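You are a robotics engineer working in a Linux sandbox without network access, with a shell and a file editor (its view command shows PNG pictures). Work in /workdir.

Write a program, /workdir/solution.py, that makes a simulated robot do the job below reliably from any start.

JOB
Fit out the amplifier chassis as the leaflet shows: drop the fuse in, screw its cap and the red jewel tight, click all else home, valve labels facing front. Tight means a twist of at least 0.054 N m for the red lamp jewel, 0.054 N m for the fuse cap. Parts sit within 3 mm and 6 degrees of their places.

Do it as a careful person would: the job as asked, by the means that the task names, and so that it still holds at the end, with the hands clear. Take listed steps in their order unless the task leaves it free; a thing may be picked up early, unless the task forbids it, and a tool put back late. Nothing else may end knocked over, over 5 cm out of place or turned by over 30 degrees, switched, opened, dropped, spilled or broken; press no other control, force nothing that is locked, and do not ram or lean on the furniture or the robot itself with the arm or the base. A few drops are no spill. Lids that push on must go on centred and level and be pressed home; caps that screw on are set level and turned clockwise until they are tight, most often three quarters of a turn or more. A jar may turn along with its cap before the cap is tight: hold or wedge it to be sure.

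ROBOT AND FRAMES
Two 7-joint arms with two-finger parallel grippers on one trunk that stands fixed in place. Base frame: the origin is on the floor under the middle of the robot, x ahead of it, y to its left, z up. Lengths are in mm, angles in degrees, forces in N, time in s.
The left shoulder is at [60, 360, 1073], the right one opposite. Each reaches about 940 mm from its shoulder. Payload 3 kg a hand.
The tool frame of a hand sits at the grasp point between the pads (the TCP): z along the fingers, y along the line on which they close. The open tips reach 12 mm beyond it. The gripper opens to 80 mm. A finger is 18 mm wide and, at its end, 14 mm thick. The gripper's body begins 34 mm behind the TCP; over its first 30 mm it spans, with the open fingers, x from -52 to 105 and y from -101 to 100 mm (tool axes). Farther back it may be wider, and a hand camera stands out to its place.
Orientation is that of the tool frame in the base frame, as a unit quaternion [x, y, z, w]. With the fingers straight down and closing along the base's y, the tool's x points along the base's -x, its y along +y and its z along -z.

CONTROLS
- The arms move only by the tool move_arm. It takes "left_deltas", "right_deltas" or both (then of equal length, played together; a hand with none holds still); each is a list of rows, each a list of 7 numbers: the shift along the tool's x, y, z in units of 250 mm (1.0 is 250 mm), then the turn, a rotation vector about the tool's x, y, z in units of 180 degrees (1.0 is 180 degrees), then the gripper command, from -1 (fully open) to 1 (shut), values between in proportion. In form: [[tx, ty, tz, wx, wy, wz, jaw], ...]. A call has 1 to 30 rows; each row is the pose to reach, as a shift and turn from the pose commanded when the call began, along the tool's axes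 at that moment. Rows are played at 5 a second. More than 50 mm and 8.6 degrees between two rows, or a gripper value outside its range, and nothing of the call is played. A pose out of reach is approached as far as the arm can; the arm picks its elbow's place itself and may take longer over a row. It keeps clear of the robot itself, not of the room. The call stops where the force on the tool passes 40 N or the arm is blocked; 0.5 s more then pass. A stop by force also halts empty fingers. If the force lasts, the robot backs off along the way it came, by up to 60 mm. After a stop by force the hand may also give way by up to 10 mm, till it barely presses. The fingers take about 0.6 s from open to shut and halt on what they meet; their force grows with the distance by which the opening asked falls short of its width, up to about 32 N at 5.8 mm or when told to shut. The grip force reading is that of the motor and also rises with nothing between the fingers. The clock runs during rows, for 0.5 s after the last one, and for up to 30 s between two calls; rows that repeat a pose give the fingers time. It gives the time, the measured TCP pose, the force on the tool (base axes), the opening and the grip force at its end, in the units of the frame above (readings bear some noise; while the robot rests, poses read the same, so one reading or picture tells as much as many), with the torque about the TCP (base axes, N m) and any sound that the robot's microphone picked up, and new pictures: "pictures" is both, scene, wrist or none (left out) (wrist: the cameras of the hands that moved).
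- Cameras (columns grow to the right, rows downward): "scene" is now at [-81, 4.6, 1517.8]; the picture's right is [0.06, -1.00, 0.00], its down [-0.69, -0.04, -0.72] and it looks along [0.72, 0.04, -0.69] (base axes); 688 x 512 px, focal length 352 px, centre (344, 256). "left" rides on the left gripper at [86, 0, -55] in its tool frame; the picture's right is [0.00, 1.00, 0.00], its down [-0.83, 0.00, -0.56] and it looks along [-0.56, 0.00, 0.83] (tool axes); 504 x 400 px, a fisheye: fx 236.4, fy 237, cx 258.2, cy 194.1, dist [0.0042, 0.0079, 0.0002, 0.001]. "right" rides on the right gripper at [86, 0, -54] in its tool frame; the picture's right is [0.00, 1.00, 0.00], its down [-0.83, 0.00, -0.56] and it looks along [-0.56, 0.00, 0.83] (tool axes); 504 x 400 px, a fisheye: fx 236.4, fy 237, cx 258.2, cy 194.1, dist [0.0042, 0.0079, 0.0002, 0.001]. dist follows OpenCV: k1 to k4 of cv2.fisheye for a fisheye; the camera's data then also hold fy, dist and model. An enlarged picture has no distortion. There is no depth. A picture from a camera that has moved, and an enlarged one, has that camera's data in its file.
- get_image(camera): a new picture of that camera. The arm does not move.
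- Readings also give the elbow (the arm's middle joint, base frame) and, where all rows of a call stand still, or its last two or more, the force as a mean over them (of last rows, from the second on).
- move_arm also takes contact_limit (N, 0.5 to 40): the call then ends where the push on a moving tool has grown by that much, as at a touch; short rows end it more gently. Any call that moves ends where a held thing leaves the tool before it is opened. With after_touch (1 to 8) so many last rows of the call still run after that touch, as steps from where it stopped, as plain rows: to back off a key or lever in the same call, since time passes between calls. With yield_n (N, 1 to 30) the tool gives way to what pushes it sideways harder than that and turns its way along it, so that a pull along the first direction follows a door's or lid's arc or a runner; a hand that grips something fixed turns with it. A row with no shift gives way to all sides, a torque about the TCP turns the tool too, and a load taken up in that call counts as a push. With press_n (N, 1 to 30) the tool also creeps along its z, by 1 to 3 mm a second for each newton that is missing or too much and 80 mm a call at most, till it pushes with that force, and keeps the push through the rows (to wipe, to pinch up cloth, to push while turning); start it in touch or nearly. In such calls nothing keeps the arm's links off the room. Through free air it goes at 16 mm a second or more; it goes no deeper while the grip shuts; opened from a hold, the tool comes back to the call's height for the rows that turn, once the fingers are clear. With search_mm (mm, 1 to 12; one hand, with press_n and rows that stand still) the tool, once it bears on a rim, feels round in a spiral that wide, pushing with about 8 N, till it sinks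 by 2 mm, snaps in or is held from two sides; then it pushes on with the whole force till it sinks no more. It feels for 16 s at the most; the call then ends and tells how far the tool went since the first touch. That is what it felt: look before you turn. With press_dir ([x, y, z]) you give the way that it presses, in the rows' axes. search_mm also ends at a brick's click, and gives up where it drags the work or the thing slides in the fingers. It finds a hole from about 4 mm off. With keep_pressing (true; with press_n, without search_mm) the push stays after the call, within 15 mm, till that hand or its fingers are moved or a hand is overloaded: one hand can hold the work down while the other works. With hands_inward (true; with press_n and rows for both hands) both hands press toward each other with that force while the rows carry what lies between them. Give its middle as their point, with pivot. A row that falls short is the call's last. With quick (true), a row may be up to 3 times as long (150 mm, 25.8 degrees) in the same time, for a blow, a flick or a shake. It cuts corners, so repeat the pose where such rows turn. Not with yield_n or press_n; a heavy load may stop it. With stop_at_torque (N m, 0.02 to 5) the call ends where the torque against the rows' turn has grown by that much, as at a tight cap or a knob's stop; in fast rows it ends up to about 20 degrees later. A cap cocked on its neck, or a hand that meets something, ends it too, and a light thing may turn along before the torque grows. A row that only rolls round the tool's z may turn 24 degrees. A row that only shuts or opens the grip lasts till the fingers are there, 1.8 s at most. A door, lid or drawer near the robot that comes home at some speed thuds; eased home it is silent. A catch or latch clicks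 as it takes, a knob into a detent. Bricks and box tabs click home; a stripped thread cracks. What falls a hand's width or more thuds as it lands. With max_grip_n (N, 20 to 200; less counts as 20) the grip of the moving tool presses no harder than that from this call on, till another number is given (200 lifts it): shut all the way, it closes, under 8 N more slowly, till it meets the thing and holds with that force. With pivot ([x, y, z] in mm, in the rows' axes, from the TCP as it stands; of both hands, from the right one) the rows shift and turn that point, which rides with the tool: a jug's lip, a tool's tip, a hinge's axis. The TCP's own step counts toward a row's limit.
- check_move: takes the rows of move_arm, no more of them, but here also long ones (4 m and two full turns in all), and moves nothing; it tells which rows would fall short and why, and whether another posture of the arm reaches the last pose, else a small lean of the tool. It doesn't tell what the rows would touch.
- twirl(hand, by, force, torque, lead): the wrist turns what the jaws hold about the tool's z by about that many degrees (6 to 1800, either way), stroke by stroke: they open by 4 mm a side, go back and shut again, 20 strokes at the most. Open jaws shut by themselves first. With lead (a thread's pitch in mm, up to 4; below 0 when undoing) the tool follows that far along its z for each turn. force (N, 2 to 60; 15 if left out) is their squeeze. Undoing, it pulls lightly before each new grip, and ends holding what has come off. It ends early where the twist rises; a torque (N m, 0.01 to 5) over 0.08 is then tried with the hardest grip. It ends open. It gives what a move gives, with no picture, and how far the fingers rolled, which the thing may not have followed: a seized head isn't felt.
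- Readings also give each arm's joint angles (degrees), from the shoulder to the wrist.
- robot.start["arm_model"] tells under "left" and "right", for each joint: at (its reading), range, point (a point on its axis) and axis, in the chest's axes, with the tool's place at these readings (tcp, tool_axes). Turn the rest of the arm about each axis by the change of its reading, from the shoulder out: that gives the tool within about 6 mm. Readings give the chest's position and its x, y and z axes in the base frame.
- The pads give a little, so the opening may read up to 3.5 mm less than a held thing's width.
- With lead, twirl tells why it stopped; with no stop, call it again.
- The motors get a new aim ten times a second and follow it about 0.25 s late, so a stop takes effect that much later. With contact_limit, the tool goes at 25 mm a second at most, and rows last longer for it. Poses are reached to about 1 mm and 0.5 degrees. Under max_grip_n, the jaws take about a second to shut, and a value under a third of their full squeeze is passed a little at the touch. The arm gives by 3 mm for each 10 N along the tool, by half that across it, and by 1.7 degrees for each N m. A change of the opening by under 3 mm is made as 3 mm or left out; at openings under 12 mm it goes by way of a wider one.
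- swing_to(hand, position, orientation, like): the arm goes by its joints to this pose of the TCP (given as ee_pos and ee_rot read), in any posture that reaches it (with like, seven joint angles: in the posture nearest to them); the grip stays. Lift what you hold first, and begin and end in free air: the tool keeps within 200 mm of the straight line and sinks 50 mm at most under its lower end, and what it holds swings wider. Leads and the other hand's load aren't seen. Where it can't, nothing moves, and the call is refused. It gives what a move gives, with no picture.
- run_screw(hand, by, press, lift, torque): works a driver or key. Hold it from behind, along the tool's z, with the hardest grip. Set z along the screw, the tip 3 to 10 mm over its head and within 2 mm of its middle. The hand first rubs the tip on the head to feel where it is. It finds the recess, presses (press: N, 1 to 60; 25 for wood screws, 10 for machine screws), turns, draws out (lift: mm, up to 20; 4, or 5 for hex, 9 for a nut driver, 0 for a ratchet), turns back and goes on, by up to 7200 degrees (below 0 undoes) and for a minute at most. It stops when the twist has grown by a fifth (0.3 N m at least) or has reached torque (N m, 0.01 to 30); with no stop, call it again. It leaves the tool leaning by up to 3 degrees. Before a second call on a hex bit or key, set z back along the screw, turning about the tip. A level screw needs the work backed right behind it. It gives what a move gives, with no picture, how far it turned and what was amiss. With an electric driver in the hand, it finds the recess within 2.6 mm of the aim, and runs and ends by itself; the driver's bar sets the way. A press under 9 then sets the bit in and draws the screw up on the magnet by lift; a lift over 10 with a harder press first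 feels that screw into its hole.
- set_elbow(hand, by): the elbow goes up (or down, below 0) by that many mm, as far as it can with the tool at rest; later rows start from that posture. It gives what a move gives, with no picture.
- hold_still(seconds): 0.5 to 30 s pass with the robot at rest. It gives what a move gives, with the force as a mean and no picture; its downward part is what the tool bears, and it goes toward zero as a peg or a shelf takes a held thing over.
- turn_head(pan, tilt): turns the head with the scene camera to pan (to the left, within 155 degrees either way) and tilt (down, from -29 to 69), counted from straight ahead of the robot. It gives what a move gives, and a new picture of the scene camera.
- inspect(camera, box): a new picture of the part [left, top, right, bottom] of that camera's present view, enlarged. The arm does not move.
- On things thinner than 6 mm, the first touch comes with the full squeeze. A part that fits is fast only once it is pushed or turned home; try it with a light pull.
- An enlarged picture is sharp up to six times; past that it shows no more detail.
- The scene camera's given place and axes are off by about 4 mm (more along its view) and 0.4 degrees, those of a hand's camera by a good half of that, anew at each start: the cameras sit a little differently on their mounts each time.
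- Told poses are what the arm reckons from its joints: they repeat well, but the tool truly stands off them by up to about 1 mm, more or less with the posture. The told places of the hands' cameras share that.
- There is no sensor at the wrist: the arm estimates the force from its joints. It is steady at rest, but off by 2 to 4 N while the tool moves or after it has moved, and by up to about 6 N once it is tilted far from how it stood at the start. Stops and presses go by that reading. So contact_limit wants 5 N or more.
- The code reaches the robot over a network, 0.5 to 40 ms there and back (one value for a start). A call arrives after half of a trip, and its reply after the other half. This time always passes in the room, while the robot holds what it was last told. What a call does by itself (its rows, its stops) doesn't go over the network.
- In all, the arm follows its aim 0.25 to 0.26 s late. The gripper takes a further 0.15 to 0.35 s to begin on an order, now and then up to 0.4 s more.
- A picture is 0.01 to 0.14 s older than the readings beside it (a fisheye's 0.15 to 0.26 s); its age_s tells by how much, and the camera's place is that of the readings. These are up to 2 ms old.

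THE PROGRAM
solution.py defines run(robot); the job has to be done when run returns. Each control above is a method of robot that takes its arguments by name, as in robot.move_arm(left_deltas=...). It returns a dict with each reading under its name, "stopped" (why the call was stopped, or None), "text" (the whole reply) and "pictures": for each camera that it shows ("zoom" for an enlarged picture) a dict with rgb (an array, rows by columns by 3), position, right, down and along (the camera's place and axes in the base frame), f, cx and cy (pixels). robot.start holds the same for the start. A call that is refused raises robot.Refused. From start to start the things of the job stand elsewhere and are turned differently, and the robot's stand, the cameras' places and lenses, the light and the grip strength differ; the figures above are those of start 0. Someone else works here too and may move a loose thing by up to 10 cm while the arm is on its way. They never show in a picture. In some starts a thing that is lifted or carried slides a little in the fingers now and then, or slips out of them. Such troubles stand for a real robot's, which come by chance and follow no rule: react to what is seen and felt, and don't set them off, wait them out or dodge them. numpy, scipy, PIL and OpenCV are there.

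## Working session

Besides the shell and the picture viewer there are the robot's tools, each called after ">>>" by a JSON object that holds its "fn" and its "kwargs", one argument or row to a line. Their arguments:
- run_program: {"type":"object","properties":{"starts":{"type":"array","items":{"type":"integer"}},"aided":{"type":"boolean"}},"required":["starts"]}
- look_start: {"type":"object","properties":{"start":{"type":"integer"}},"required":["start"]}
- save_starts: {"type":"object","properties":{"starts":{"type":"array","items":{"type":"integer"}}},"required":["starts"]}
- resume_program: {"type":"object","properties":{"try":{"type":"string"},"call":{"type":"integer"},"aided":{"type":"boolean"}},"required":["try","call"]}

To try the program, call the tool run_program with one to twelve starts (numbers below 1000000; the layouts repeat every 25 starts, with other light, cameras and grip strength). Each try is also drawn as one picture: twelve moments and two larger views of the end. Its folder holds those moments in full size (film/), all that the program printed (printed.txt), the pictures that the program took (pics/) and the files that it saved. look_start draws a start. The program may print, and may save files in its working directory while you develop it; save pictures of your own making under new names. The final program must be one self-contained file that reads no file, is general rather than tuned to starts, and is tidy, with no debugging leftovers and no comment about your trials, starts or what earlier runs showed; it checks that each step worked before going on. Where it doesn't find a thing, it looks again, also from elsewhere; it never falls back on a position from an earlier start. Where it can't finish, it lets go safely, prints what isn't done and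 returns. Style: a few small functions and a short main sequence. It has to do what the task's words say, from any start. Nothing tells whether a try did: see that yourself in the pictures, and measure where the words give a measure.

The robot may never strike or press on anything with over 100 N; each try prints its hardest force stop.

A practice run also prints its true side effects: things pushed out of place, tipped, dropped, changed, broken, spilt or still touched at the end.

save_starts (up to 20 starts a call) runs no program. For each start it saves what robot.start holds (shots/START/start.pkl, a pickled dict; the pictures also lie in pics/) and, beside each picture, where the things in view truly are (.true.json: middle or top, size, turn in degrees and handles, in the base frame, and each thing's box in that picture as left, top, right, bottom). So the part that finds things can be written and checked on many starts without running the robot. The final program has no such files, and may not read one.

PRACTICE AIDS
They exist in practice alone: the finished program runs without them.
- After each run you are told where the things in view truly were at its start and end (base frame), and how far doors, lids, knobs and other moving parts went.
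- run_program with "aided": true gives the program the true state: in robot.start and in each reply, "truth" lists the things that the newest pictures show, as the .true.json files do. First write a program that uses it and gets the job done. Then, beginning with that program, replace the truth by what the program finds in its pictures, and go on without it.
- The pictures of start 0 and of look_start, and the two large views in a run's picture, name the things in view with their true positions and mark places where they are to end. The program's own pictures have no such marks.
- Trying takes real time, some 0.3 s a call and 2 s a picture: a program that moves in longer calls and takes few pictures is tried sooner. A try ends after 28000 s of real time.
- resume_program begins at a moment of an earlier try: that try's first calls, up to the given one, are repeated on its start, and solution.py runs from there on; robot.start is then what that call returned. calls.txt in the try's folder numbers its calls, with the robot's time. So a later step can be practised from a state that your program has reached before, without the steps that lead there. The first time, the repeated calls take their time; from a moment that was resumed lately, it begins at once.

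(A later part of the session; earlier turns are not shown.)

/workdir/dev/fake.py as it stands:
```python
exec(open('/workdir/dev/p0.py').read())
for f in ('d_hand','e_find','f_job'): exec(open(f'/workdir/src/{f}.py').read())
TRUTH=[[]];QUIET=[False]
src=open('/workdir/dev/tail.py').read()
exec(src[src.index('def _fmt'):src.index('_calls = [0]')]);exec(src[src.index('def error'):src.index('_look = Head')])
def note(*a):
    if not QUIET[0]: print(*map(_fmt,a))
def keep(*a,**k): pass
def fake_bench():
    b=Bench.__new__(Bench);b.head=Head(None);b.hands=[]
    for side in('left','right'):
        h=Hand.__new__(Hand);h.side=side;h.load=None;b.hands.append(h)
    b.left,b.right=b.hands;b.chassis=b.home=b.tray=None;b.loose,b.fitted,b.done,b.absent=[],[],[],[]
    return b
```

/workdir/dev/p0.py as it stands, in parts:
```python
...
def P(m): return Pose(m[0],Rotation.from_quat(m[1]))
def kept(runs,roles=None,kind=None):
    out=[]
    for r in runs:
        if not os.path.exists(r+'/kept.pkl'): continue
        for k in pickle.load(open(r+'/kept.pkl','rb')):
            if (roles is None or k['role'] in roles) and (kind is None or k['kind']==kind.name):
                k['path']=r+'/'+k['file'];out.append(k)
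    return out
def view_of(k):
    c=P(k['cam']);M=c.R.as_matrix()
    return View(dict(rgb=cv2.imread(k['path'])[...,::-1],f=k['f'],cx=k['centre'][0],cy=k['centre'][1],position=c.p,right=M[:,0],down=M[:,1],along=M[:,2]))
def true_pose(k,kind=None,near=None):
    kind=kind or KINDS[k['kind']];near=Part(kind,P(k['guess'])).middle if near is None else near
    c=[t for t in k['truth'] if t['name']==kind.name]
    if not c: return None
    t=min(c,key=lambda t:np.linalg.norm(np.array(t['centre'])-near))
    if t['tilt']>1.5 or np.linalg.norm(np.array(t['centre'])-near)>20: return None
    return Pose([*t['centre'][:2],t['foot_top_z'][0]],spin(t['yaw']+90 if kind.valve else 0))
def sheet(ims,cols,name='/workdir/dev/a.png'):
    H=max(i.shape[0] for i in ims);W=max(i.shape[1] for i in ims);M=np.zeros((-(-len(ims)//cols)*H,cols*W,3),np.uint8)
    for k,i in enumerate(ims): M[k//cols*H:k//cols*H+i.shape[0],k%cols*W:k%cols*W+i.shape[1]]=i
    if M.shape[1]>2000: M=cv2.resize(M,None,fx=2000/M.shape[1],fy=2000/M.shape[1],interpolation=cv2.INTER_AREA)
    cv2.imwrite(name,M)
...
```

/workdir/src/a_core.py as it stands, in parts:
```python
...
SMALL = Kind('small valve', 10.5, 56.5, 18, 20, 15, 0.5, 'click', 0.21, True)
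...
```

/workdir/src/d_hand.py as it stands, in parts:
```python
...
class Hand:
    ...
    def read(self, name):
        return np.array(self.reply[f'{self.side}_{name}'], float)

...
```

```bash
cd /workdir; cat src/f_job.py; cat dev/tail.py dev/build.sh
```

```text
# ---------------------------------------------------------------- moving the chassis

def pull(bench, place, stroke):
    """Takes a post on the chassis between the fingers and draws it toward the robot."""
    hand, post = bench.left, bench.chassis.at(*place, 16)
    grasp = hand.reaching(post, -90)
    if place == TONE and grasp.axis[2] < -0.95:
        grasp += 30 * np.hypot(*grasp.axis[:2]) * UP
    else:
        grasp = hand.reaching(post, hand.bearing(post))
    hand.opening = 40
    bench.go(hand, grasp + 35 * UP)
    with suppress(Trouble):
        hand.lower(grasp)
        hand.grip(0)
        hand.move(hand.pose + [-stroke - 3, np.clip(bench.home.p[1] - bench.chassis.p[1], -6, 6), 0], 2.5, rest=2)
        note('pulled', place, stroke, hand.read('wrist_force'))
        hand.move(hand.pose + hand.read('wrist_force') * 0.2)
    hand.grip(40)
    hand.move(hand.pose + 40 * UP)


def draw_closer(bench):
    """Walks the chassis within reach, pulling at the tone shaft and the fuse holder by turns."""
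    goal = max(735, bench.home.p[0] - 190)
    for _ in range(20):
        way, yaw = bench.chassis.p[0] - goal, bench.chassis.yaw
        note('chassis', bench.chassis.p, yaw)
        if way < 8 and abs(yaw) < 3.5:
            return
        if yaw > 2:
            pull(bench, HOLDER, min((yaw + np.clip(way / 25, -1, 1.5)) * 9, 45))
        else:
            pull(bench, TONE, np.clip(way, 12, min((4.5 - yaw) * 9, 45)))
        sight_chassis(bench)


def push(bench, end, stroke):
    """Pushes one end of the chassis' front with the pad of a half open finger, whose spring takes up the jerks."""
    hand, way = bench.left, np.array([stroke + 10, 0, stroke / 4 + 3])
    for lean in range(26, 42, 2):
        touch = bench.chassis * Pose([-105, end, -19], attitude(-90, lean, 0)) * Pose([0, 31, -12])
        if hand.reaches(touch + way):
            break
    hand.opening = 62
    bench.go(hand, touch + [-10, 0, 0])
    hand.move(touch + [-1, 0, 0], 3, contact_limit=10)
    hand.move(touch + way, 1.5, rest=2, contact_limit=38)
    note('pushed', end, stroke, lean, hand.read('wrist_force'), hand.pose.p - touch.p)
    hand.move(hand.pose + [-18, 0, -3], 1.5, contact_limit=38)
    hand.move(hand.pose + [-10, 0, 50], 15)


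def push_back(bench):
    """Walks the chassis back to where it stood, pushing at the two ends of its front by turns."""
    for _ in range(40):
        sight_chassis(bench)
        note('back', bench.chassis.p - bench.home.p, bench.chassis.yaw)
        lag, end = max(((bench.home.at(0, y, 0) - bench.chassis.at(0, y, 0))[0], y) for y in (197, -197))
        if lag < 12:
            return
        push(bench, end, min(lag, 26))
    raise Trouble('the chassis does not slide back')


def calibrate(bench, hand):
    """Finds how the camera sits on the hand from the marks, seen at three turns of the wrist."""
    above = bench.chassis.at(-40, 70, 170)
    while not hand.reaches(Pose(above + [15, 0, 0], attitude(0))):
        above += spin(hand.bearing(above)).apply([-10, 0, 0])
    sights = []
    for twist in (-70, 0, 70):
        bench.go(hand, Pose(above, attitude(hand.bearing(above) + twist)))
        view = hand.look(bench.chassis.at(-25, 60, 0), 250)
        found = find_marks(view, bench.chassis)
        if found and np.linalg.norm(found[0].p - bench.chassis.p) < 25:
            sights.append((view, *found[1:]))

    def placed(x):
        return bench.chassis * Pose([x[6], x[7], 0], spin(x[8]))

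    def misfit(x):
        errors = [(view.pixels(placed(x).at(marks), view.told * nudge(x)) - pixels).ravel() / view.f * 1500
                  for view, marks, pixels in sights]
        return np.concatenate(errors + [x[:3] / 2, x[3:6] / 0.25])

    best = least_squares(misfit, np.zeros(9), loss='soft_l1').x
    hand.fix, bench.chassis = nudge(best), placed(best)
    note('calibrated', hand.side, len(sights), best, bench.chassis.p, bench.chassis.yaw)


# ---------------------------------------------------------------- choosing a grasp

LEANS = (0, 8, 16, 24, 32, 40)
TWISTS = range(-80, 81, 16)


def grasp_pose(kind, pose, lean, twist):
    """The tool's pose on an upright part."""
    rise = kind.height - kind.depth + (lean / 12 if kind.height < 30 else 0)
    return pose * Pose(rise * UP, attitude(twist, lean))


def grasp_costs(hand, kind, pose, solids):
    """How awkward each lean and twist is for a part in this pose."""
    points = gripper_points(kind.width + 14)
    solids = solids[(np.hypot(*(solids[:, :2] - pose.p[:2]).T) > 5) | (solids[:, 2] > 50)]
    costs = np.full((len(LEANS), len(TWISTS)), np.inf)
    for i, j in np.ndindex(costs.shape):
        tool = grasp_pose(kind, pose, LEANS[i], TWISTS[j])
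        turn = abs(TWISTS[j] + pose.yaw - hand.bearing(tool.p))
        if turn < 105 and hand.reaches(tool) and hand.reaches(tool + 70 * UP):
            gap = clearance(tool.at(points), solids)
            if gap > 1:
                costs[i, j] = LEANS[i] + abs(TWISTS[j]) / 10 + 2 * max(7 - gap, 0)
    return costs


def plan(bench, part, start, goal):
    """The easiest way to carry a part to a pose with one hand: (cost, hand, lean, first twist, last twist)."""
    plans = []
    for hand in bench.hands:
        first, last = (grasp_costs(hand, part.kind, pose, bench.solids(part)) for pose in (start, goal))
        costs = first[:, :, None] + last[:, None, :]
        if part.kind.valve:
            costs += np.where(np.eye(len(TWISTS)), 20 * (np.array(TWISTS) > 16), np.inf)
        i, j, k = np.unravel_index(costs.argmin(), costs.shape)
        plans.append((costs[i, j, k], hand, LEANS[i], TWISTS[j], TWISTS[k]))
    return min(plans, key=score_of)


def span(kind, hold):
    """The width of a part between the pads, for a pose of the tool in the part's frame."""
    return kind.height if abs(hold.R.apply([0, 1, 0])[2]) > 0.7 else kind.width


def room(bench, part, pose, hold):
    """The gap, up to 15 mm, round the right hand with a part in this pose. It is negative where the hand can't get."""
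    hand, tool, solids = bench.right, pose * hold, bench.solids(part)
    points, floor = tool.at(gripper_points(span(part.kind, hold) + 14)), bench.floor(part.kind, pose.p) + 1
    if not hand.reaches(tool) or abs(hand.roll(tool)) > 150 or points[:, 2].min() < floor:
        return -1
    if pose is not part.pose:
        points = np.r_[points, pose.at(hull(part.kind))]
    return min(clearance(points, solids[solids[:, 5] > floor]), 15)


def plan_raising(bench, part):
    """A hold on a lying part and a pose on the tray to bring it to: upright, or else lying handier for that."""
    kind, gap = part.kind, partial(room, bench, part)
    spots = bench.tray.at(grid((-70, 50, 7), (-60, 60, 7), (FELT - TRAY_RIM, 0, 1)))
    hold = raising = Pose([-3, 0, kind.height - 14], LYING.inv() * attitude(180, 22))
    if gap(part.pose, raising) > 2:
        goals = [(15, Pose(spot, spin(turn))) for spot in spots for turn in (90, 105)]
    else:
        holds = [Pose(kind.height / 2 * UP, LYING.inv() * attitude(turn, lean)) * Pose(-back * UP)
                 for lean in sorted(range(-48, 49, 3), key=abs) for turn, back in ((0, 4), (180, 4), (90, 9), (270, 9))]
        hold = max(holds, key=lambda hold: min(gap(part.pose, hold), 4))
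        poses = [laid(kind, spot + kind.radius * UP, turn) for spot in spots for turn in range(-30, -181, -30)]
        goals = [(gap(pose, raising), pose * Pose(R=spin(-heading(hold.axis)))) for pose in poses]
    best, goal = max(((min(later, gap(pose, hold)), pose) for later, pose in goals), key=score_of)
    note('raising', best, gap(part.pose, hold), part.pose * hold, goal * hold)
    if min(best, gap(part.pose, hold)) < 2:
        raise Trouble(f'there is no room to stand the {kind.name} up')
    return hold, goal


# ---------------------------------------------------------------- handling the parts

def take(bench, hand, part, hold):
    """Comes down on a part, grips it and lifts it off."""
    kind, grasp = part.kind, part.pose * hold
    hand.move(grasp + (kind.depth + 22) * UP, rest=1)
    hand.lower(grasp)
    width = hand.grip(0)
    note('grip', kind.name, hand.side, width, hand.read('wrist_force'))
    if abs(width - span(kind, hold)) > 3:
        hand.grip(span(kind, hold) + 14)
        raise Trouble(f'the fingers missed the {kind.name}')
    hand.load, hand.origin = Part(kind, hand.pose.inv() * part.pose), part.pose
    bench.loose.remove(part)
    hand.move(hand.pose + 25 * UP, 8)


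def pick(bench, part, hand, lean, twist):
    hold = grasp_pose(part.kind, Pose(), lean, twist)
    hand.opening = part.kind.width + 14
    bench.go(hand, part.pose * hold + (part.kind.depth + 50) * UP)
    locate(bench, hand, part)
    take(bench, hand, part, hold)


def let_go(hand):
    kind, width, hand.load = hand.load.kind, span(hand.load.kind, hand.load.pose.inv()), None
    hand.grip(width + 14)
    hand.move(hand.pose + (kind.depth + 45) * UP, 20, rest=2)


def set_down(bench, hand, goal):
    part = Part(hand.load.kind, goal)
    bench.go(hand, goal * hand.load.pose.inv() + 35 * UP)
    if not part.lying:
        inspect_load(hand)
    tool = goal * hand.load.pose.inv()
    hand.settle(tool + 25 * UP)
    hand.move(tool + -3 * UP, 3, contact_limit=6)
    bench.loose.append(part)
    let_go(hand)
    return part


def stand_up(bench, part):
    """Sets a lying part upright on the tray, if need be by way of a handier place."""
    hand = bench.right
    for _ in range(3):
        bearing = hand.bearing(part.middle)
        twist = (heading(part.pose.axis) - bearing + 90) % 180 - 90 + bearing
        hand.opening = 80
        bench.go(hand, hand.reaching(part.middle + spin(twist).apply([-35, 0, 130]), twist))
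        locate(bench, hand, part)
        hold, goal = plan_raising(bench, part)
        hand.opening = span(part.kind, hold) + 14
        bench.go(hand, part.pose * hold + 60 * UP)
        take(bench, hand, part, hold)
        part = set_down(bench, hand, goal)
        if not part.lying:
            return part
    raise Trouble(f'the {part.kind.name} does not come upright')


def fetch(bench, kind, seat):
    """Picks up a part for a seat, changing hands on the plate if need be. Gives the hand and the part's turn."""
    parts = [part for part in bench.loose if part.kind is kind]
    if not parts:
        raise Trouble(f'no {kind.name} is to be seen')
    part = min(parts, key=lambda part: (part.lying, np.linalg.norm(part.top - seat.p)))
    if part.lying:
        part = stand_up(bench, part)
    stage = bench.seat(kind, STAGE, 0)
    direct, onto, onward = (plan(bench, part, *way) for way in ((part.pose, seat), (part.pose, stage), (stage, seat)))
    if onto[0] + onward[0] + 55 < direct[0] and not kind.valve and kind is not FUSE:
        cost, hand, lean, first, last = onto
        note('plan stage', kind.name, cost, hand.side, lean, first, last)
        pick(bench, part, hand, lean, first)
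        part = set_down(bench, hand, stage * Pose(R=spin(last - first)))
        part.pose, direct = stage, onward
    cost, hand, lean, first, last = direct
    note('plan', kind.name, cost, hand.side, lean, first, last)
    if cost == np.inf:
        raise Trouble(f'the {kind.name} is out of reach')
    pick(bench, part, hand, lean, first)
    return hand, last - first


def insert(bench, hand, place, turn):
    """Brings the held part into its seat, and gives the pose that it is to have there."""
    kind, turned = hand.load.kind, Pose(R=spin(turn))
    rim = kind.entry - kind.home
    stop, inside = {'drop': (8, 14), 'screw': (2, 5), 'click': (0, min(rim, 14) - 3)}[kind.fit]
    for slack in (2.5, 2.5, inside) if kind.fit == 'click' else (inside,) * 3:
        bench.go(hand, bench.seat(kind, place) * turned * hand.load.pose.inv() + (rim + 35) * UP)
        inspect_load(hand)
        seat = locate_seat(bench, hand, kind, place)
        tool = seat * turned * hand.load.pose.inv()
        hand.lower(tool + (rim + 6) * UP)
        hand.snapped = False
        hand.move(tool + stop * UP, 3, contact_limit=6)
        note('touch', kind.name, hand.pose.p - tool.p, hand.read('wrist_force'))
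        if hand.pose.p[2] - tool.p[2] > inside:
            hand.press(28 if kind.fit == 'click' else 5, search_mm=4)
        if kind.fit == 'click' and not hand.snapped and hand.pose.p[2] - tool.p[2] < inside:
            hand.press(30)
        note('in', kind.name, hand.snapped, hand.pose.p - tool.p, hand.read('wrist_force'), hand.read('opening'))
        if hand.snapped or hand.pose.p[2] - tool.p[2] < slack:
            return seat
    raise Trouble(f'the {kind.name} does not find its seat')


def thumb(bench, hand, kind, seat):
    """Presses on the top of a part with shut fingers."""
    tip = hand.reaching(Part(kind, seat).top + 12 * UP, 0)
    hand.opening = 0
    bench.go(hand, tip + 30 * UP)
    hand.move(tip + -4 * UP, 2, contact_limit=34)
    note('THUMB', kind.name, hand.snapped, hand.pose.p - tip.p, hand.read('wrist_force'))
    hand.opening = kind.width + 14
    hand.move(tip + 45 * UP, 20, rest=2)


def screw(bench, hand, kind, seat):
    """Turns a part down its thread in short strokes, and tells whether it got tight."""
    grasp = grasp_pose(kind, seat + 3 * UP, 0, 50)
    if not hand.reaches(grasp + 30 * UP):
        hand = bench.left
    hand.opening = kind.width + 14
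    bench.go(hand, grasp + 30 * UP)
    hand.lower(grasp)
    for stroke in range(16):
        hand.settle(grasp + -min(stroke * 100 / 360, 3) * UP, 8)
        hand.reply = bench.robot.twirl(hand=hand.side, by=100, force=15, torque=0.1, lead=1)
        if tight := 'torque asked for' in hand.reply['text']:
            break
    note('twirl', stroke, hand.pose.p - grasp.p, hand.pose.yaw)
    hand.move(hand.pose + 45 * UP, 20, rest=2)
    return tight


def secure(bench, hand, kind, seat):
    """Screws or presses a part that sits in its seat till it is fast, and tells whether it is."""
    fast = hand.snapped or kind.fit == 'drop'
    for attempt in range(4):
        proud = standing_proud(hand, kind, seat)
        if proud == np.inf and not fast:
            bench.fitted.pop()
            raise Trouble(f'the {kind.name} has left its seat')
        if fast and (hand.snapped or proud < 2.5) or attempt == 3:
            return fast
        if kind.fit == 'screw':
            fast = screw(bench, hand, kind, seat)
        else:
            thumb(bench, hand, kind, seat)
            fast = hand.snapped or kind.fit == 'drop'


def fit(bench, kind, place):
    if not bench.surveyed:
        survey(bench)
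    hand, turn = fetch(bench, kind, bench.seat(kind, place))
    seat = insert(bench, hand, place, turn)
    bench.fitted.append((kind, place))
    let_go(hand)
    if secure(bench, hand, kind, seat):
        bench.done.append((kind, place))


def free_hands(bench):
    """Puts back what a hand still holds, and lifts the hands away from the work."""
    for hand in bench.hands:
        hand.reply = bench.robot.hold_still(seconds=1)
        if hand.load and hand.read('opening') > hand.load.kind.width - 4:
            with suppress(Trouble):
                set_down(bench, hand, hand.origin)
        hand.load = None
        if hand.pose.p[2] < PLATE + 200:
            with suppress(Trouble):
                hand.grip(max(hand.read('opening') + 10, hand.opening))
                hand.move(hand.pose + 60 * UP, 15)
    bench.park(*bench.hands)


# ---------------------------------------------------------------- the job

def prepare(bench):
    locate_chassis(bench)
    bench.home = bench.home or bench.chassis
    draw_closer(bench)
    for hand in bench.hands:
        calibrate(bench, hand)


def attempt(bench, action, *arguments):
    """Does a step and tells whether it went through. After trouble, it frees the hands and tries again."""
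    for _ in range(3):
        try:
            action(bench, *arguments)
            return True
        except (Trouble, bench.robot.Refused) as trouble:
            print(f'Trouble: {trouble}')
            note('TROUBLE', trouble, bench.left.pose.p, bench.right.pose.p)
            bench.surveyed = False
            with suppress(Trouble, bench.robot.Refused):
                free_hands(bench)
    return False


def assemble(bench):
    for k, step in enumerate(STEPS):
        beneath = [earlier for earlier in STEPS[:k] if earlier[1] == step[1]]
        if step not in bench.fitted and all(earlier in bench.done for earlier in beneath):
            attempt(bench, fit, *step)


def run(robot):
    bench = Bench(robot)
    if attempt(bench, prepare):
        assemble(bench)
        assemble(bench)
    if bench.home and not attempt(bench, push_back):
        print('Not done: the chassis is not back in its place')
    attempt(bench, free_hands)
    for kind, place in STEPS:
        if (kind, place) not in bench.done:
            print(f'Not done: the {kind.name} at {place}')


import pickle as _pk, time as _time
_LOG = []; _KEPT = []; TRUTH = [[]]
_out = open('notes.txt', 'w')
def _fmt(a):
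    if isinstance(a, np.ndarray): return '[' + ' '.join(f'{v:.1f}'.rstrip('0').rstrip('.') for v in a.ravel()) + ']'
    if isinstance(a, (float, np.floating)): return f'{a:.2f}'
    if isinstance(a, Pose): return _fmt(a.p) + _fmt(a.R.as_euler('ZYZ', degrees=True))
    if isinstance(a, (tuple, list)): return '(' + ' '.join(map(_fmt, a)) + ')'
    return str(a)
_calls = [0]
def note(*a):
    _out.write(f'#{_calls[0]} ' + ' '.join(map(_fmt, a)) + '\n'); _out.flush()
def _m(p): return (p.p, p.R.as_quat())
def keep(view, role, hand=None, part=None, **more):
    name = f'k{_calls[0]:04d}_{role}.png'
    cv2.imwrite(name, view.rgb[..., ::-1].astype(np.uint8))
    _KEPT.append(dict(file=name, n=_calls[0], role=role, f=view.f, centre=view.centre, cam=_m(view.pose), side=hand and hand.side, tool=hand and _m(hand.pose),
                      opening=hand and hand.read('opening'), kind=part and part.kind.name, guess=part and _m(part.pose), truth=TRUTH[0], **more))
    _pk.dump(_KEPT, open('kept.pkl', 'wb'))
class _Spy:
    def __init__(s, robot): s._r = robot; s.start = robot.start; s.Refused = robot.Refused
    def __getattr__(s, name):
        f = getattr(s._r, name)
        def call(**kw):
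            r = f(**kw); _calls[0] += 1
            extra = [l for l in r['text'].split('\n') if not l.startswith(('left_', 'right_', 'chest', 'head', 'time_s', 'left joints', 'right joints', 'stops so far', 'taken')) and 'times; it has' not in l and 'changed by as much' not in l]
            if extra and name != 'check_move': note('   >', name, ' | '.join(extra).replace('; the commanded pose is now the measured one', '')[:300])
            if r.get('pictures'): TRUTH[0] = list(r.get('truth') or [])
            _LOG.append((_calls[0], name, {k: v for k, v in kw.items() if 'deltas' not in k}, {k: v for k, v in r.items() if k not in ('pictures', 'text', 'truth')}))
            return r
        return call
def error(part):
    c = [t for t in TRUTH[0] if t['name'] == part.kind.name]
    if not c: return None
    t = min(c, key=lambda t: np.linalg.norm(t['centre'] - part.middle))
    d = part.middle - t['centre']
    return None if np.linalg.norm(d) > 25 else ('err', d, t['tilt'], (part.pose.yaw - t['yaw'] - 90) * part.kind.valve)
_look = Head.look
def _kept_look(self, point, *a):
    v = _look(self, point, *a); keep(v, 'cell', centre3=point, size=a); return v
Head.look = _kept_look
_run = run
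def run(robot):
    import warnings; warnings.simplefilter('ignore')
    t = _time.time()
    try: (globals().get('dev_run') or _run)(_Spy(robot))
    except Exception:
        import traceback; note(traceback.format_exc()); print('CRASH', traceback.format_exc()[-200:])
    finally: note('real time', _time.time() - t, 'cpu', _time.process_time()); _pk.dump(_LOG, open('log.pkl', 'wb'))
#!/bin/bash
cd /workdir
cat src/a_core.py src/b_view.py src/c_shapes.py src/c_fit.py src/d_hand.py src/e_find.py src/f_job.py dev/tail.py $1 > solution.py
python3 -m pyflakes solution.py 2>/dev/null; python3 -c "import solution"
```

```bash
cd /workdir; cat dev/u9.py dev/p0.py; python3 dev/u9.py 040 | tail -60
```

```text
exec(open('/workdir/dev/fake.py').read())
import sys
from collections import defaultdict
D=defaultdict(list)
for run in sorted(g for a in sys.argv[1:] for g in glob.glob(f'runs/{a}_start*')):
    for k in kept([run],['done']):
        kind=KINDS[k['kind']];g=Part(kind,P(k['guess']))
        c=[t for t in k['truth'] if t['name']==kind.name]
        if not c or not kind.valve: continue
        t=min(c,key=lambda t:np.linalg.norm(t['centre']-g.middle))
        if np.linalg.norm(t['centre']-g.middle)>10: continue
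        q=P(k['tool']).R.as_quat(); tw=2*heading([q[1],-q[0]]); tw=(tw-g.pose.yaw+180)%360-180
        D[kind.name,int(round(tw/16)*16)].append(round(t['yaw']+90-g.pose.yaw,1))
for k in sorted(D): print(k,np.round(np.mean(D[k]),1),np.round(np.std(D[k]),1),np.array(D[k]))
# perception workbench
import pickle,glob,os,sys,warnings;warnings.simplefilter('ignore')
exec(open('/workdir/src/a_core.py').read());exec(open('/workdir/src/b_view.py').read())
np.set_printoptions(precision=1,suppress=True,linewidth=200)
KINDS={k.name:k for k,_ in STEPS}
def P(m): return Pose(m[0],Rotation.from_quat(m[1]))
def kept(runs,roles=None,kind=None):
    out=[]
    for r in runs:
        if not os.path.exists(r+'/kept.pkl'): continue
        for k in pickle.load(open(r+'/kept.pkl','rb')):
            if (roles is None or k['role'] in roles) and (kind is None or k['kind']==kind.name):
                k['path']=r+'/'+k['file'];out.append(k)
    return out
def view_of(k):
    c=P(k['cam']);M=c.R.as_matrix()
    return View(dict(rgb=cv2.imread(k['path'])[...,::-1],f=k['f'],cx=k['centre'][0],cy=k['centre'][1],position=c.p,right=M[:,0],down=M[:,1],along=M[:,2]))
def true_pose(k,kind=None,near=None):
    kind=kind or KINDS[k['kind']];near=Part(kind,P(k['guess'])).middle if near is None else near
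    c=[t for t in k['truth'] if t['name']==kind.name]
    if not c: return None
    t=min(c,key=lambda t:np.linalg.norm(np.array(t['centre'])-near))
    if t['tilt']>1.5 or np.linalg.norm(np.array(t['centre'])-near)>20: return None
    return Pose([*t['centre'][:2],t['foot_top_z'][0]],spin(t['yaw']+90 if kind.valve else 0))
def sheet(ims,cols,name='/workdir/dev/a.png'):
    H=max(i.shape[0] for i in ims);W=max(i.shape[1] for i in ims);M=np.zeros((-(-len(ims)//cols)*H,cols*W,3),np.uint8)
    for k,i in enumerate(ims): M[k//cols*H:k//cols*H+i.shape[0],k%cols*W:k%cols*W+i.shape[1]]=i
    if M.shape[1]>2000: M=cv2.resize(M,None,fx=2000/M.shape[1],fy=2000/M.shape[1],interpolation=cv2.INTER_AREA)
    cv2.imwrite(name,M)
FULL=['/workdir/runs/020_start2','/workdir/runs/020_start17','/workdir/runs/021_start1']
exec(open('/workdir/src/c_shapes.py').read());exec(open('/workdir/src/c_fit.py').read())
XY=np.eye(6)[:2]
def draw(v,shape,pose,text='',crop=None,scale=1,im=None,col=(0,255,0)):
    if im is None: im=np.ascontiguousarray(cv2.resize((255*(v.rgb/255)**.75)[...,::-1].astype(np.uint8),None,fx=scale,fy=scale))
    pts,n=outline(v,shape,pose);px=(v.pixels(pts)+.5)*scale-.5
    for u in px:
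        if abs(u).max()<5000: cv2.circle(im,(int(u[0]*8),int(u[1]*8)),8,col,-1,cv2.LINE_AA,3)
    if crop:
        c=(px.min(0)+px.max(0))/2;h=(px.max(0)-px.min(0)).max()*.62
        im=cv2.warpAffine(im,np.float32([[crop/2/h,0,crop/2-c[0]*crop/2/h],[0,crop/2/h,crop/2-c[1]*crop/2/h]]),(crop,crop),flags=cv2.INTER_CUBIC)
    if text: cv2.putText(im,text,(3,14),0,.45,(0,255,255),1)
    return im
('black based valve', -48) -0.1 0.4 [ 0.5  0.5 -0.1 -0.3  0.  -0.3  0.3  0.2 -0.5 -0.5 -0.6 -0.3]
('black based valve', 0) -0.0 0.6 [-0.5  0.5 -1.1 -0.3  0.  -0.3  0.3  1.2 -0.5  0.5  0.4 -0.3]
('rectifier valve', -32) -0.3 0.0 [-0.3]
('rectifier valve', 0) 0.7 0.6 [ 1.5  0.5 -0.1  0.7  0.   1.7  0.3  1.2  1.5  0.5  0.4]
('small valve', -48) 0.0 0.5 [ 0.5 -0.5]
('small valve', -32) -1.1 0.7 [-0.5 -2.1 -1.7 -0.6 -0.4]
('small valve', 0) 0.3 1.9 [-2.5  0.5  0.5  0.5 -1.5  0.9  1.9 -0.3 -1.3 -4.   1.  -1.   0.7  0.7  0.7  0.3  1.3  1.2  6.2  1.2  1.5  0.5 -0.5 -3.5 -0.6  2.4  2.6 -0.4]
('small valve', 16) 0.7 0.0 [0.7]
```

```bash
cd /workdir; for s in 23 31 20; do echo == $s; grep -n -A14 "plan small valve" runs/040_start$s/notes.txt | grep -E "plan small|located small|held|grip small|in small|proud small|TROUBLE|touch small" | cut -c1-200; done
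```

```text
== 23
112:#435 plan small valve 0.00 left 0 0 0
113-#439 located small valve 0.46 [-2.4 4 0] 3.00 (err [0.4 -0.2 0.2] 0 -1.62)
114-#445 grip small valve left [21] [0.6 1.6 1.7]
115-#450 held  0.33 0.44 [0 -0.2 0.6] (err [0.6 -0.2 1.2] 0 -1.03)
117-#456 touch small valve [0.5 0.2 6.4] [-0.2 0.5 1.9]
119-#457 in small valve True [0.9 -0.4 0.2] [-14.5 4.7 29.6] [21]
120-#460 proud small valve 0.46 [-0 -0.2 1.6] (err [-0.4 0.2 1.8] 1 -1.21)
121:#460 plan small valve 0.00 left 0 0 0
122-#466 located small valve 0.56 [-2.6 4 0] 0.75 (err [0.2 -0.1 0.2] 0 -1.96)
123-#470 grip small valve left [21] [-0.4 1.3 0.9]
124-#476 held SLID 0.43 0.43 [2.2 0 -2.2] (err [4.8 -0.2 -2.2] 0 -4.41)
126-#482 touch small valve [-0.7 -0.5 6.4] [-0.3 0.9 1.2]
127-#483 in small valve False [5.6 0.1 4.3] [2.1 0.5 27.7] [21]
128-#488 held SLID 0.35 0.35 [-5 0.2 1.4] (err [3.5 0.7 -1.8] 2 -2.55)
130-#494 touch small valve [-0.3 -0.5 7.2] [-0.2 1 1.1]
131-#495 in small valve False [4.1 -0.3 5.5] [-0.8 2.9 30.4] [21]
132-#500 held  0.21 0.22 [0.2 -0.4 1.8] (err [5.3 -0.5 0.7] 2 -5.93)
134-#506 touch small valve [0.1 -0.8 13.3] [-1 1.3 -0.2]
135-#507    > move_arm the left tool went since the first touch: [4.2, 0.2, -8.4] | heard: snap | stopped in row 10 (left hand): it sank and bears again, or is held from two sides
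138:#510 plan small valve 0.00 left 0 0 0
139-#515 located small valve 0.55 [-2.8 4.4 0] 2.50 (err [0.2 -0.2 0.2] 0 -1.17)
140-#521 grip small valve left [21] [-0.3 1.4 0.2]
141-#525 held  0.49 0.60 [0 -0.2 0.6] (err [0.8 -0.4 0.6] 0 -1.02)
143-#530 touch small valve [0.7 -0.2 6.9] [-1.3 0.2 2.9]
145-#531 in small valve True [0.8 -0.2 -0.2] [-11 2.6 31] [21]
146-#534 proud small valve 0.47 [0 0 0.6] (err [0.4 0.2 0.9] 0 -1.21)
150-#555 held  0.53 0.57 [-0 0.8 -0.4] (err [0 0.9 -0.6] 0 0.00)
== 31
100:#344 plan small valve 0.00 left 0 0 0
101-#346 located small valve 0.56 [-2.5 1.4 0] 2.00 (err [0 0.3 0.2] 0 0.10)
102-#350 grip small valve left [21] [-2.1 1 1.6]
103-#356 held  0.33 0.45 [-0.2 0.2 0.4] (err [0.1 0 0.3] 0 0.42)
105-#360 touch small valve [0.9 -0.2 6.2] [-1.5 1.1 4.7]
107-#361 in small valve True [0.6 0.4 -0.4] [-14.1 3.4 29.6] [21]
108-#364 proud small valve 0.44 [-0 0.4 0.4] (err [0.1 0.8 0.6] 0 0.50)
109:#364 plan small valve 0.00 left 0 0 0
110-#370 located small valve 0.55 [-2.7 1.2 0] 0.50 (err [0.5 0.5 0.2] 0 -0.45)
111-#376 grip small valve left [21] [-1.9 0.2 -0.1]
112-#382 held  0.32 0.41 [-0 1.2 0.2] (err [0.2 0.9 0.2] 0 3.33)
114-#388 touch small valve [0.7 -0.2 6] [-1.3 1.2 2.6]
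116-#389 in small valve True [1.1 0.3 -1] [-8.6 2.9 28.6] [21]
117-#392 proud small valve 0.39 [-0 -0.2 1] (err [0.1 0.6 1.3] 0 3.50)
118:#392 plan small valve 10.54 left 0 -48 -48
119-#399 located small valve 0.35 [-3.2 0.5 0] 2.00 (err [1 -0 0.2] 0 0.10)
120-#405 grip small valve left [20.9] [-1 1.1 0.5]
121-#413 held  0.40 0.50 [0.1 0.5 0.4] (err [0.1 0 0.4] 0 0.71)
123-#418 touch small valve [1 -0.3 6.1] [-2.9 -0.3 2.9]
125-#419 in small valve True [0.6 -0.2 -0.4] [-15.3 0.6 30.8] [20.9]
126-#422 proud small valve 0.38 [0 0 0.6] (err [0.1 0.8 0.8] 0 0.50)
130-#442 held  0.47 0.49 [0 -0.2 -0.2] (err [0.7 0.2 -0.2] 0 0.00)
== 20
110:#430 plan small valve 0.00 left 0 0 0
111-#434 located small valve 0.46 [-2 2 0] 3.25 (err [-0.9 -0 0.2] 0 0.63)
112-#440 grip small valve left [21] [0.5 -1.4 0.6]
113-#446 held  0.24 0.30 [-1 -0.2 1] (err [-1.6 0.5 1] 0 4.11)
115-#452 touch small valve [-0.1 0.4 7.3] [0.6 -0.6 2.1]
117-#453 in small valve True [-0.2 0.6 0.5] [-12.9 2.6 29.2] [21]
118-#456 proud small valve 0.39 [0 0.4 0.6] (err [-1.5 0.1 0.8] 1 3.98)
119:#456 plan small valve 0.00 left 0 0 0
120-#462 located small valve 0.49 [-1.4 1.6 0] 0.25 (err [-0.5 -0.5 0.2] 0 -0.46)
121-#468 grip small valve left [21] [1.5 0.1 0.5]
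122-#474 held  0.29 0.39 [-0.2 -0.4 0.6] (err [-0.4 -0.9 0.9] 0 -1.20)
124-#480 touch small valve [0.8 -0.2 6.4] [0.2 0.2 4.4]
126-#481 in small valve True [0.5 -0.4 -0] [-11.5 2.1 30.1] [21]
127-#484 proud small valve 0.36 [0 0 0.8] (err [-0.6 -0.1 1] 1 -1.02)
128:#484 plan small valve 0.00 left 0 0 0
129-#490 located small valve 0.49 [-1.6 2 0] 2.75 (err [-0.2 0.5 0.2] 0 1.08)
130-#496 grip small valve left [21] [0.1 -0.8 0.7]
131-#502 held  0.40 0.51 [-1.2 0.4 0.8] (err [-2 0.2 1.1] 0 1.24)
133-#508 touch small valve [0.7 -0.5 7.6] [0.6 -1.5 2.4]
135-#509 in small valve True [0.3 -0.1 0.4] [-11.1 0.3 30.1] [21]
136-#512 proud small valve 0.38 [0 -0.4 1] (err [-0.9 -0.5 1.2] 1 0.98)
140-#534 held  0.51 0.56 [-0 1 -0.4] (err [-0.4 0.7 -0.2] 1 0.00)
```

```bash
cd /workdir; for s in 3 9; do echo == $s; grep -n -B8 -A14 "TROUBLE" runs/040_start$s/notes.txt | cut -c1-220; done
```

```text
== 3
145-#479 plan stage screening can 0.00 right 0 0 0
146-#484 located screening can 0.46 [-0.8 -1 0] 0.00 (err [1.6 -0.6 0] 0 0.00)
147-#489 grip screening can right [29.5] [-1 0.5 1.1]
148-#495 held  0.49 0.56 [0 0.2 0.2] (err [1 -0.3 0.2] 0 0.00)
149-#501 plan screening can 0.00 left 0 0 0
150-#511 located screening can 0.46 [-0.9 0.9 0] 0.00 (err [0 0.4 0.5] 0 0.00)
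151-#517 grip screening can left [29.5] [0.5 0.4 1]
152-#519    > move_arm stopped in row 2 (left hand): the held thing left the tool
153:#519 TROUBLE stopped in row 2 (left hand): the held thing left the tool; the commanded pose is now the measured one [698.5 5.2 907.7] [450 -400.1 1079.8]
154-#528 scene chassis 0.61 [727.2 174 795.5] -0.70 [726.7 176.5 795.5]
155-#534 tray 0.46 [681.3 -170.3 752] -2.50
156-#542    found blue smoothing capacitor 1.90 [758.2 -133.7 746] 0.00 False (err [2.2 1.3 0.8] 0 0.00)
157-#542    found blue smoothing capacitor 1.90 [755.1 -213.7 746] 0.00 False (err [2.1 1.3 0.8] 0 0.00)
158-#542    found black based valve 1.79 [735.7 573.7 748] -3.64 False (err [0.7 -0.3 0.2] 0 -0.64)
159-#542    found rectifier valve 1.72 [729.6 450.1 748] -3.64 False (err [0.6 0.1 0.5] 0 -0.64)
160-#542    found black based valve 1.62 [732.8 511.8 748] -4.24 False (err [0.8 -0.2 0.2] 0 -1.24)
161-#546    found screening can 2.24 [700.5 6.8 795.5] 0.00 False (err [0.5 0.8 0.5] 0 0.00)
162-#546 survey 6 ()
163-#546 plan screening can 0.00 left 0 0 0
164-#551 located screening can 0.45 [-0.6 -1.2 0] 0.00 (err [-0.2 -0.4 0.5] 0 0.00)
165-#555 grip screening can left [29.2] [0.8 0.4 -0.2]
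166-#562 held  0.52 0.53 [-0 -0.2 0] (err [0.2 -0.3 0.6] 0 0.00)
167-#563 seat 0.37 [1 -0.8 0]
168-#568 touch screening can [0.2 -0.4 1.5] [1.1 0.9 0.8]
169-#569    > move_arm heard: snap
170-#569 in screening can True [0.1 0.1 0.1] [-13.4 1.3 29.8] [29.2]
171-#572 proud screening can 0.48 [0 0.2 0] (err [0.3 0.1 0] 0 0.00)
172-#572 plan blue smoothing capacitor 25.40 right 8 32 32
173-#579 located blue smoothing capacitor 0.04 [-16.6 -2.3 0] 0.00 None
174:#579 TROUBLE the blue smoothing capacitor is not where it was [449.9 600.4 1080.2] [758.8 -134.5 859.8]
175-#589 scene chassis 0.61 [727.2 175 795.5] -0.70 [726.3 176.9 795.5]
176-#599 tray 0.46 [681.7 -171.1 752] -2.60
177-#607    found blue smoothing capacitor 1.93 [755.3 -214.5 746] 0.00 False (err [2.3 0.5 0.8] 0 0.00)
178-#607    found blue smoothing capacitor 1.93 [702 -136.4 746] 0.00 False (err [2 0.6 0.8] 0 0.00)
179-#607    found black based valve 1.76 [735.9 572.7 748] -3.64 False (err [0.9 -1.3 0.2] 0 -0.64)
180-#607    found rectifier valve 1.73 [729.8 449.3 748] -4.09 False (err [0.8 -0.7 0.5] 0 -1.09)
181-#607    found black based valve 1.62 [733.2 510.8 748] -4.85 False (err [1.2 -1.2 0.2] 0 -1.85)
182-#607 survey 5 ()
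183-#607 plan blue smoothing capacitor 17.60 left 8 -16 0
184-#614 located blue smoothing capacitor 0.75 [-1.6 -0.6 0] 0.00 (err [0.4 -0 0.8] 0 0.00)
185-#620 grip blue smoothing capacitor left [34.6] [0 -0.2 -0.4]
186-#627 held  0.54 0.62 [-0 0 0.4] (err [0.6 -0.1 0.4] 0 0.00)
187-#628 seat 0.35 [-1.4 -0.4 0]
188-#631 touch blue smoothing capacitor [1.1 0.2 5.9] [0 -0.5 -4.4]
== 9
172-#607 touch blue smoothing capacitor [1 -0.3 5.4] [-0.4 -1.9 -4.6]
173-#608    > move_arm heard: snap
174-#608 in blue smoothing capacitor True [1 -0.2 -1.2] [-14.8 -11.9 29.5] [35.1]
175-#611 proud blue smoothing capacitor 0.44 [-0 -0.2 0.4] (err [-0.2 -0 0.6] 0 -0.00)
176-#611 plan rectifier valve 3.25 left 0 0 0
177-#622 located rectifier valve 0.34 [-1.6 0.6 0] 0.75 (err [0.5 1.1 0.5] 0 -0.89)
178-#628 grip rectifier valve left [37.8] [-0.2 0.9 0]
179-#630    > move_arm stopped in row 3 (left hand): the held thing left the tool
180:#630 TROUBLE stopped in row 3 (left hand): the held thing left the tool; the commanded pose is now the measured one [719 456.7 979.8] [449.9 -399.5 1080.5]
181-#640 scene chassis 0.56 [728.8 175.2 795.5] -0.80 [728.5 176.9 795.5]
182-#650 tray 0.57 [700.5 -185.4 752] 0.50
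183-#658    found rectifier valve 1.80 [722.9 459.6 748] 1.36 False (err [0.9 0.6 0.5] 0 -1.64)
184-#658    found black based valve 1.73 [714.4 579.5 748] 1.82 False (err [1.4 0.5 0.2] 0 -1.18)
185-#658    found black based valve 1.56 [717.9 517.2 748] -0.61 False (err [1.9 0.2 0.2] 0 -3.61)
186-#658 survey 3 ()
187-#658 plan rectifier valve 6.40 left 0 -32 -32
188-#662 located rectifier valve 0.29 [-0.6 0.4 0] 2.50 (err [0.3 1 0.5] 0 0.86)
189-#668 grip rectifier valve left [38.2] [-1 1.2 0.1]
190-#675 held  0.35 0.37 [-0.1 0.5 0.4] (err [0.5 1.4 -0] 0 0.50)
191-#676 seat 0.42 [0.4 0.6 0]
192-#680 touch rectifier valve [0.8 -0.3 9.6] [0.6 2.3 0.4]
193-#681    > move_arm heard: snap
194-#681 in rectifier valve True [2 -1.3 0.3] [-8.2 3.4 29.7] [38.2]
```

```bash
cd /workdir; cat > dev/v1.py <<'E'
exec(open('/workdir/dev/p0.py').read())
ims=[]
for r,ns in (('runs/040_start23',(450,476,488,500,510,525)),('runs/040_start31',(356,382,413)),('runs/040_start20',(446,474,502))):
    for k in kept([r],['held','done'],SMALL):
        if k['n'] in ns:
            v=view_of(k); t=true_pose(k)
            im=cv2.imread(k['path'])
            print(r,k['n'],im.shape,k['f'],np.linalg.norm(P(k['cam']).p-P(k['guess']).p))
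            im=(255*(im/255.)**.75).astype(np.uint8)
            im=cv2.resize(im,(480,480))
            cv2.putText(im,f"{r[-7:]} {k['n']}",(3,14),0,.5,(0,255,255),1)
            ims.append(im)
sheet(ims,4)
E
python3 dev/v1.py
```

```text
runs/040_start23 450 (504, 504, 3) 373.0 121.24900616491489
runs/040_start23 476 (504, 504, 3) 367.9 120.50123539235818
runs/040_start23 488 (504, 504, 3) 392.4 123.61458281482555
runs/040_start23 500 (504, 504, 3) 381.2 119.062360429096
runs/040_start23 510 (504, 504, 3) 615.9 159.38423005223854
runs/040_start23 525 (504, 504, 3) 376.3 121.73047297460016
runs/040_start31 356 (504, 504, 3) 372.7 129.803335439377
runs/040_start31 382 (504, 504, 3) 376.8 130.9202112170766
runs/040_start31 413 (504, 504, 3) 376.8 130.59995188153218
runs/040_start20 446 (504, 504, 3) 368.6 124.6403936074548
runs/040_start20 474 (504, 504, 3) 371.1 124.95651563332304
runs/040_start20 502 (504, 504, 3) 371.8 125.14662921953773
```

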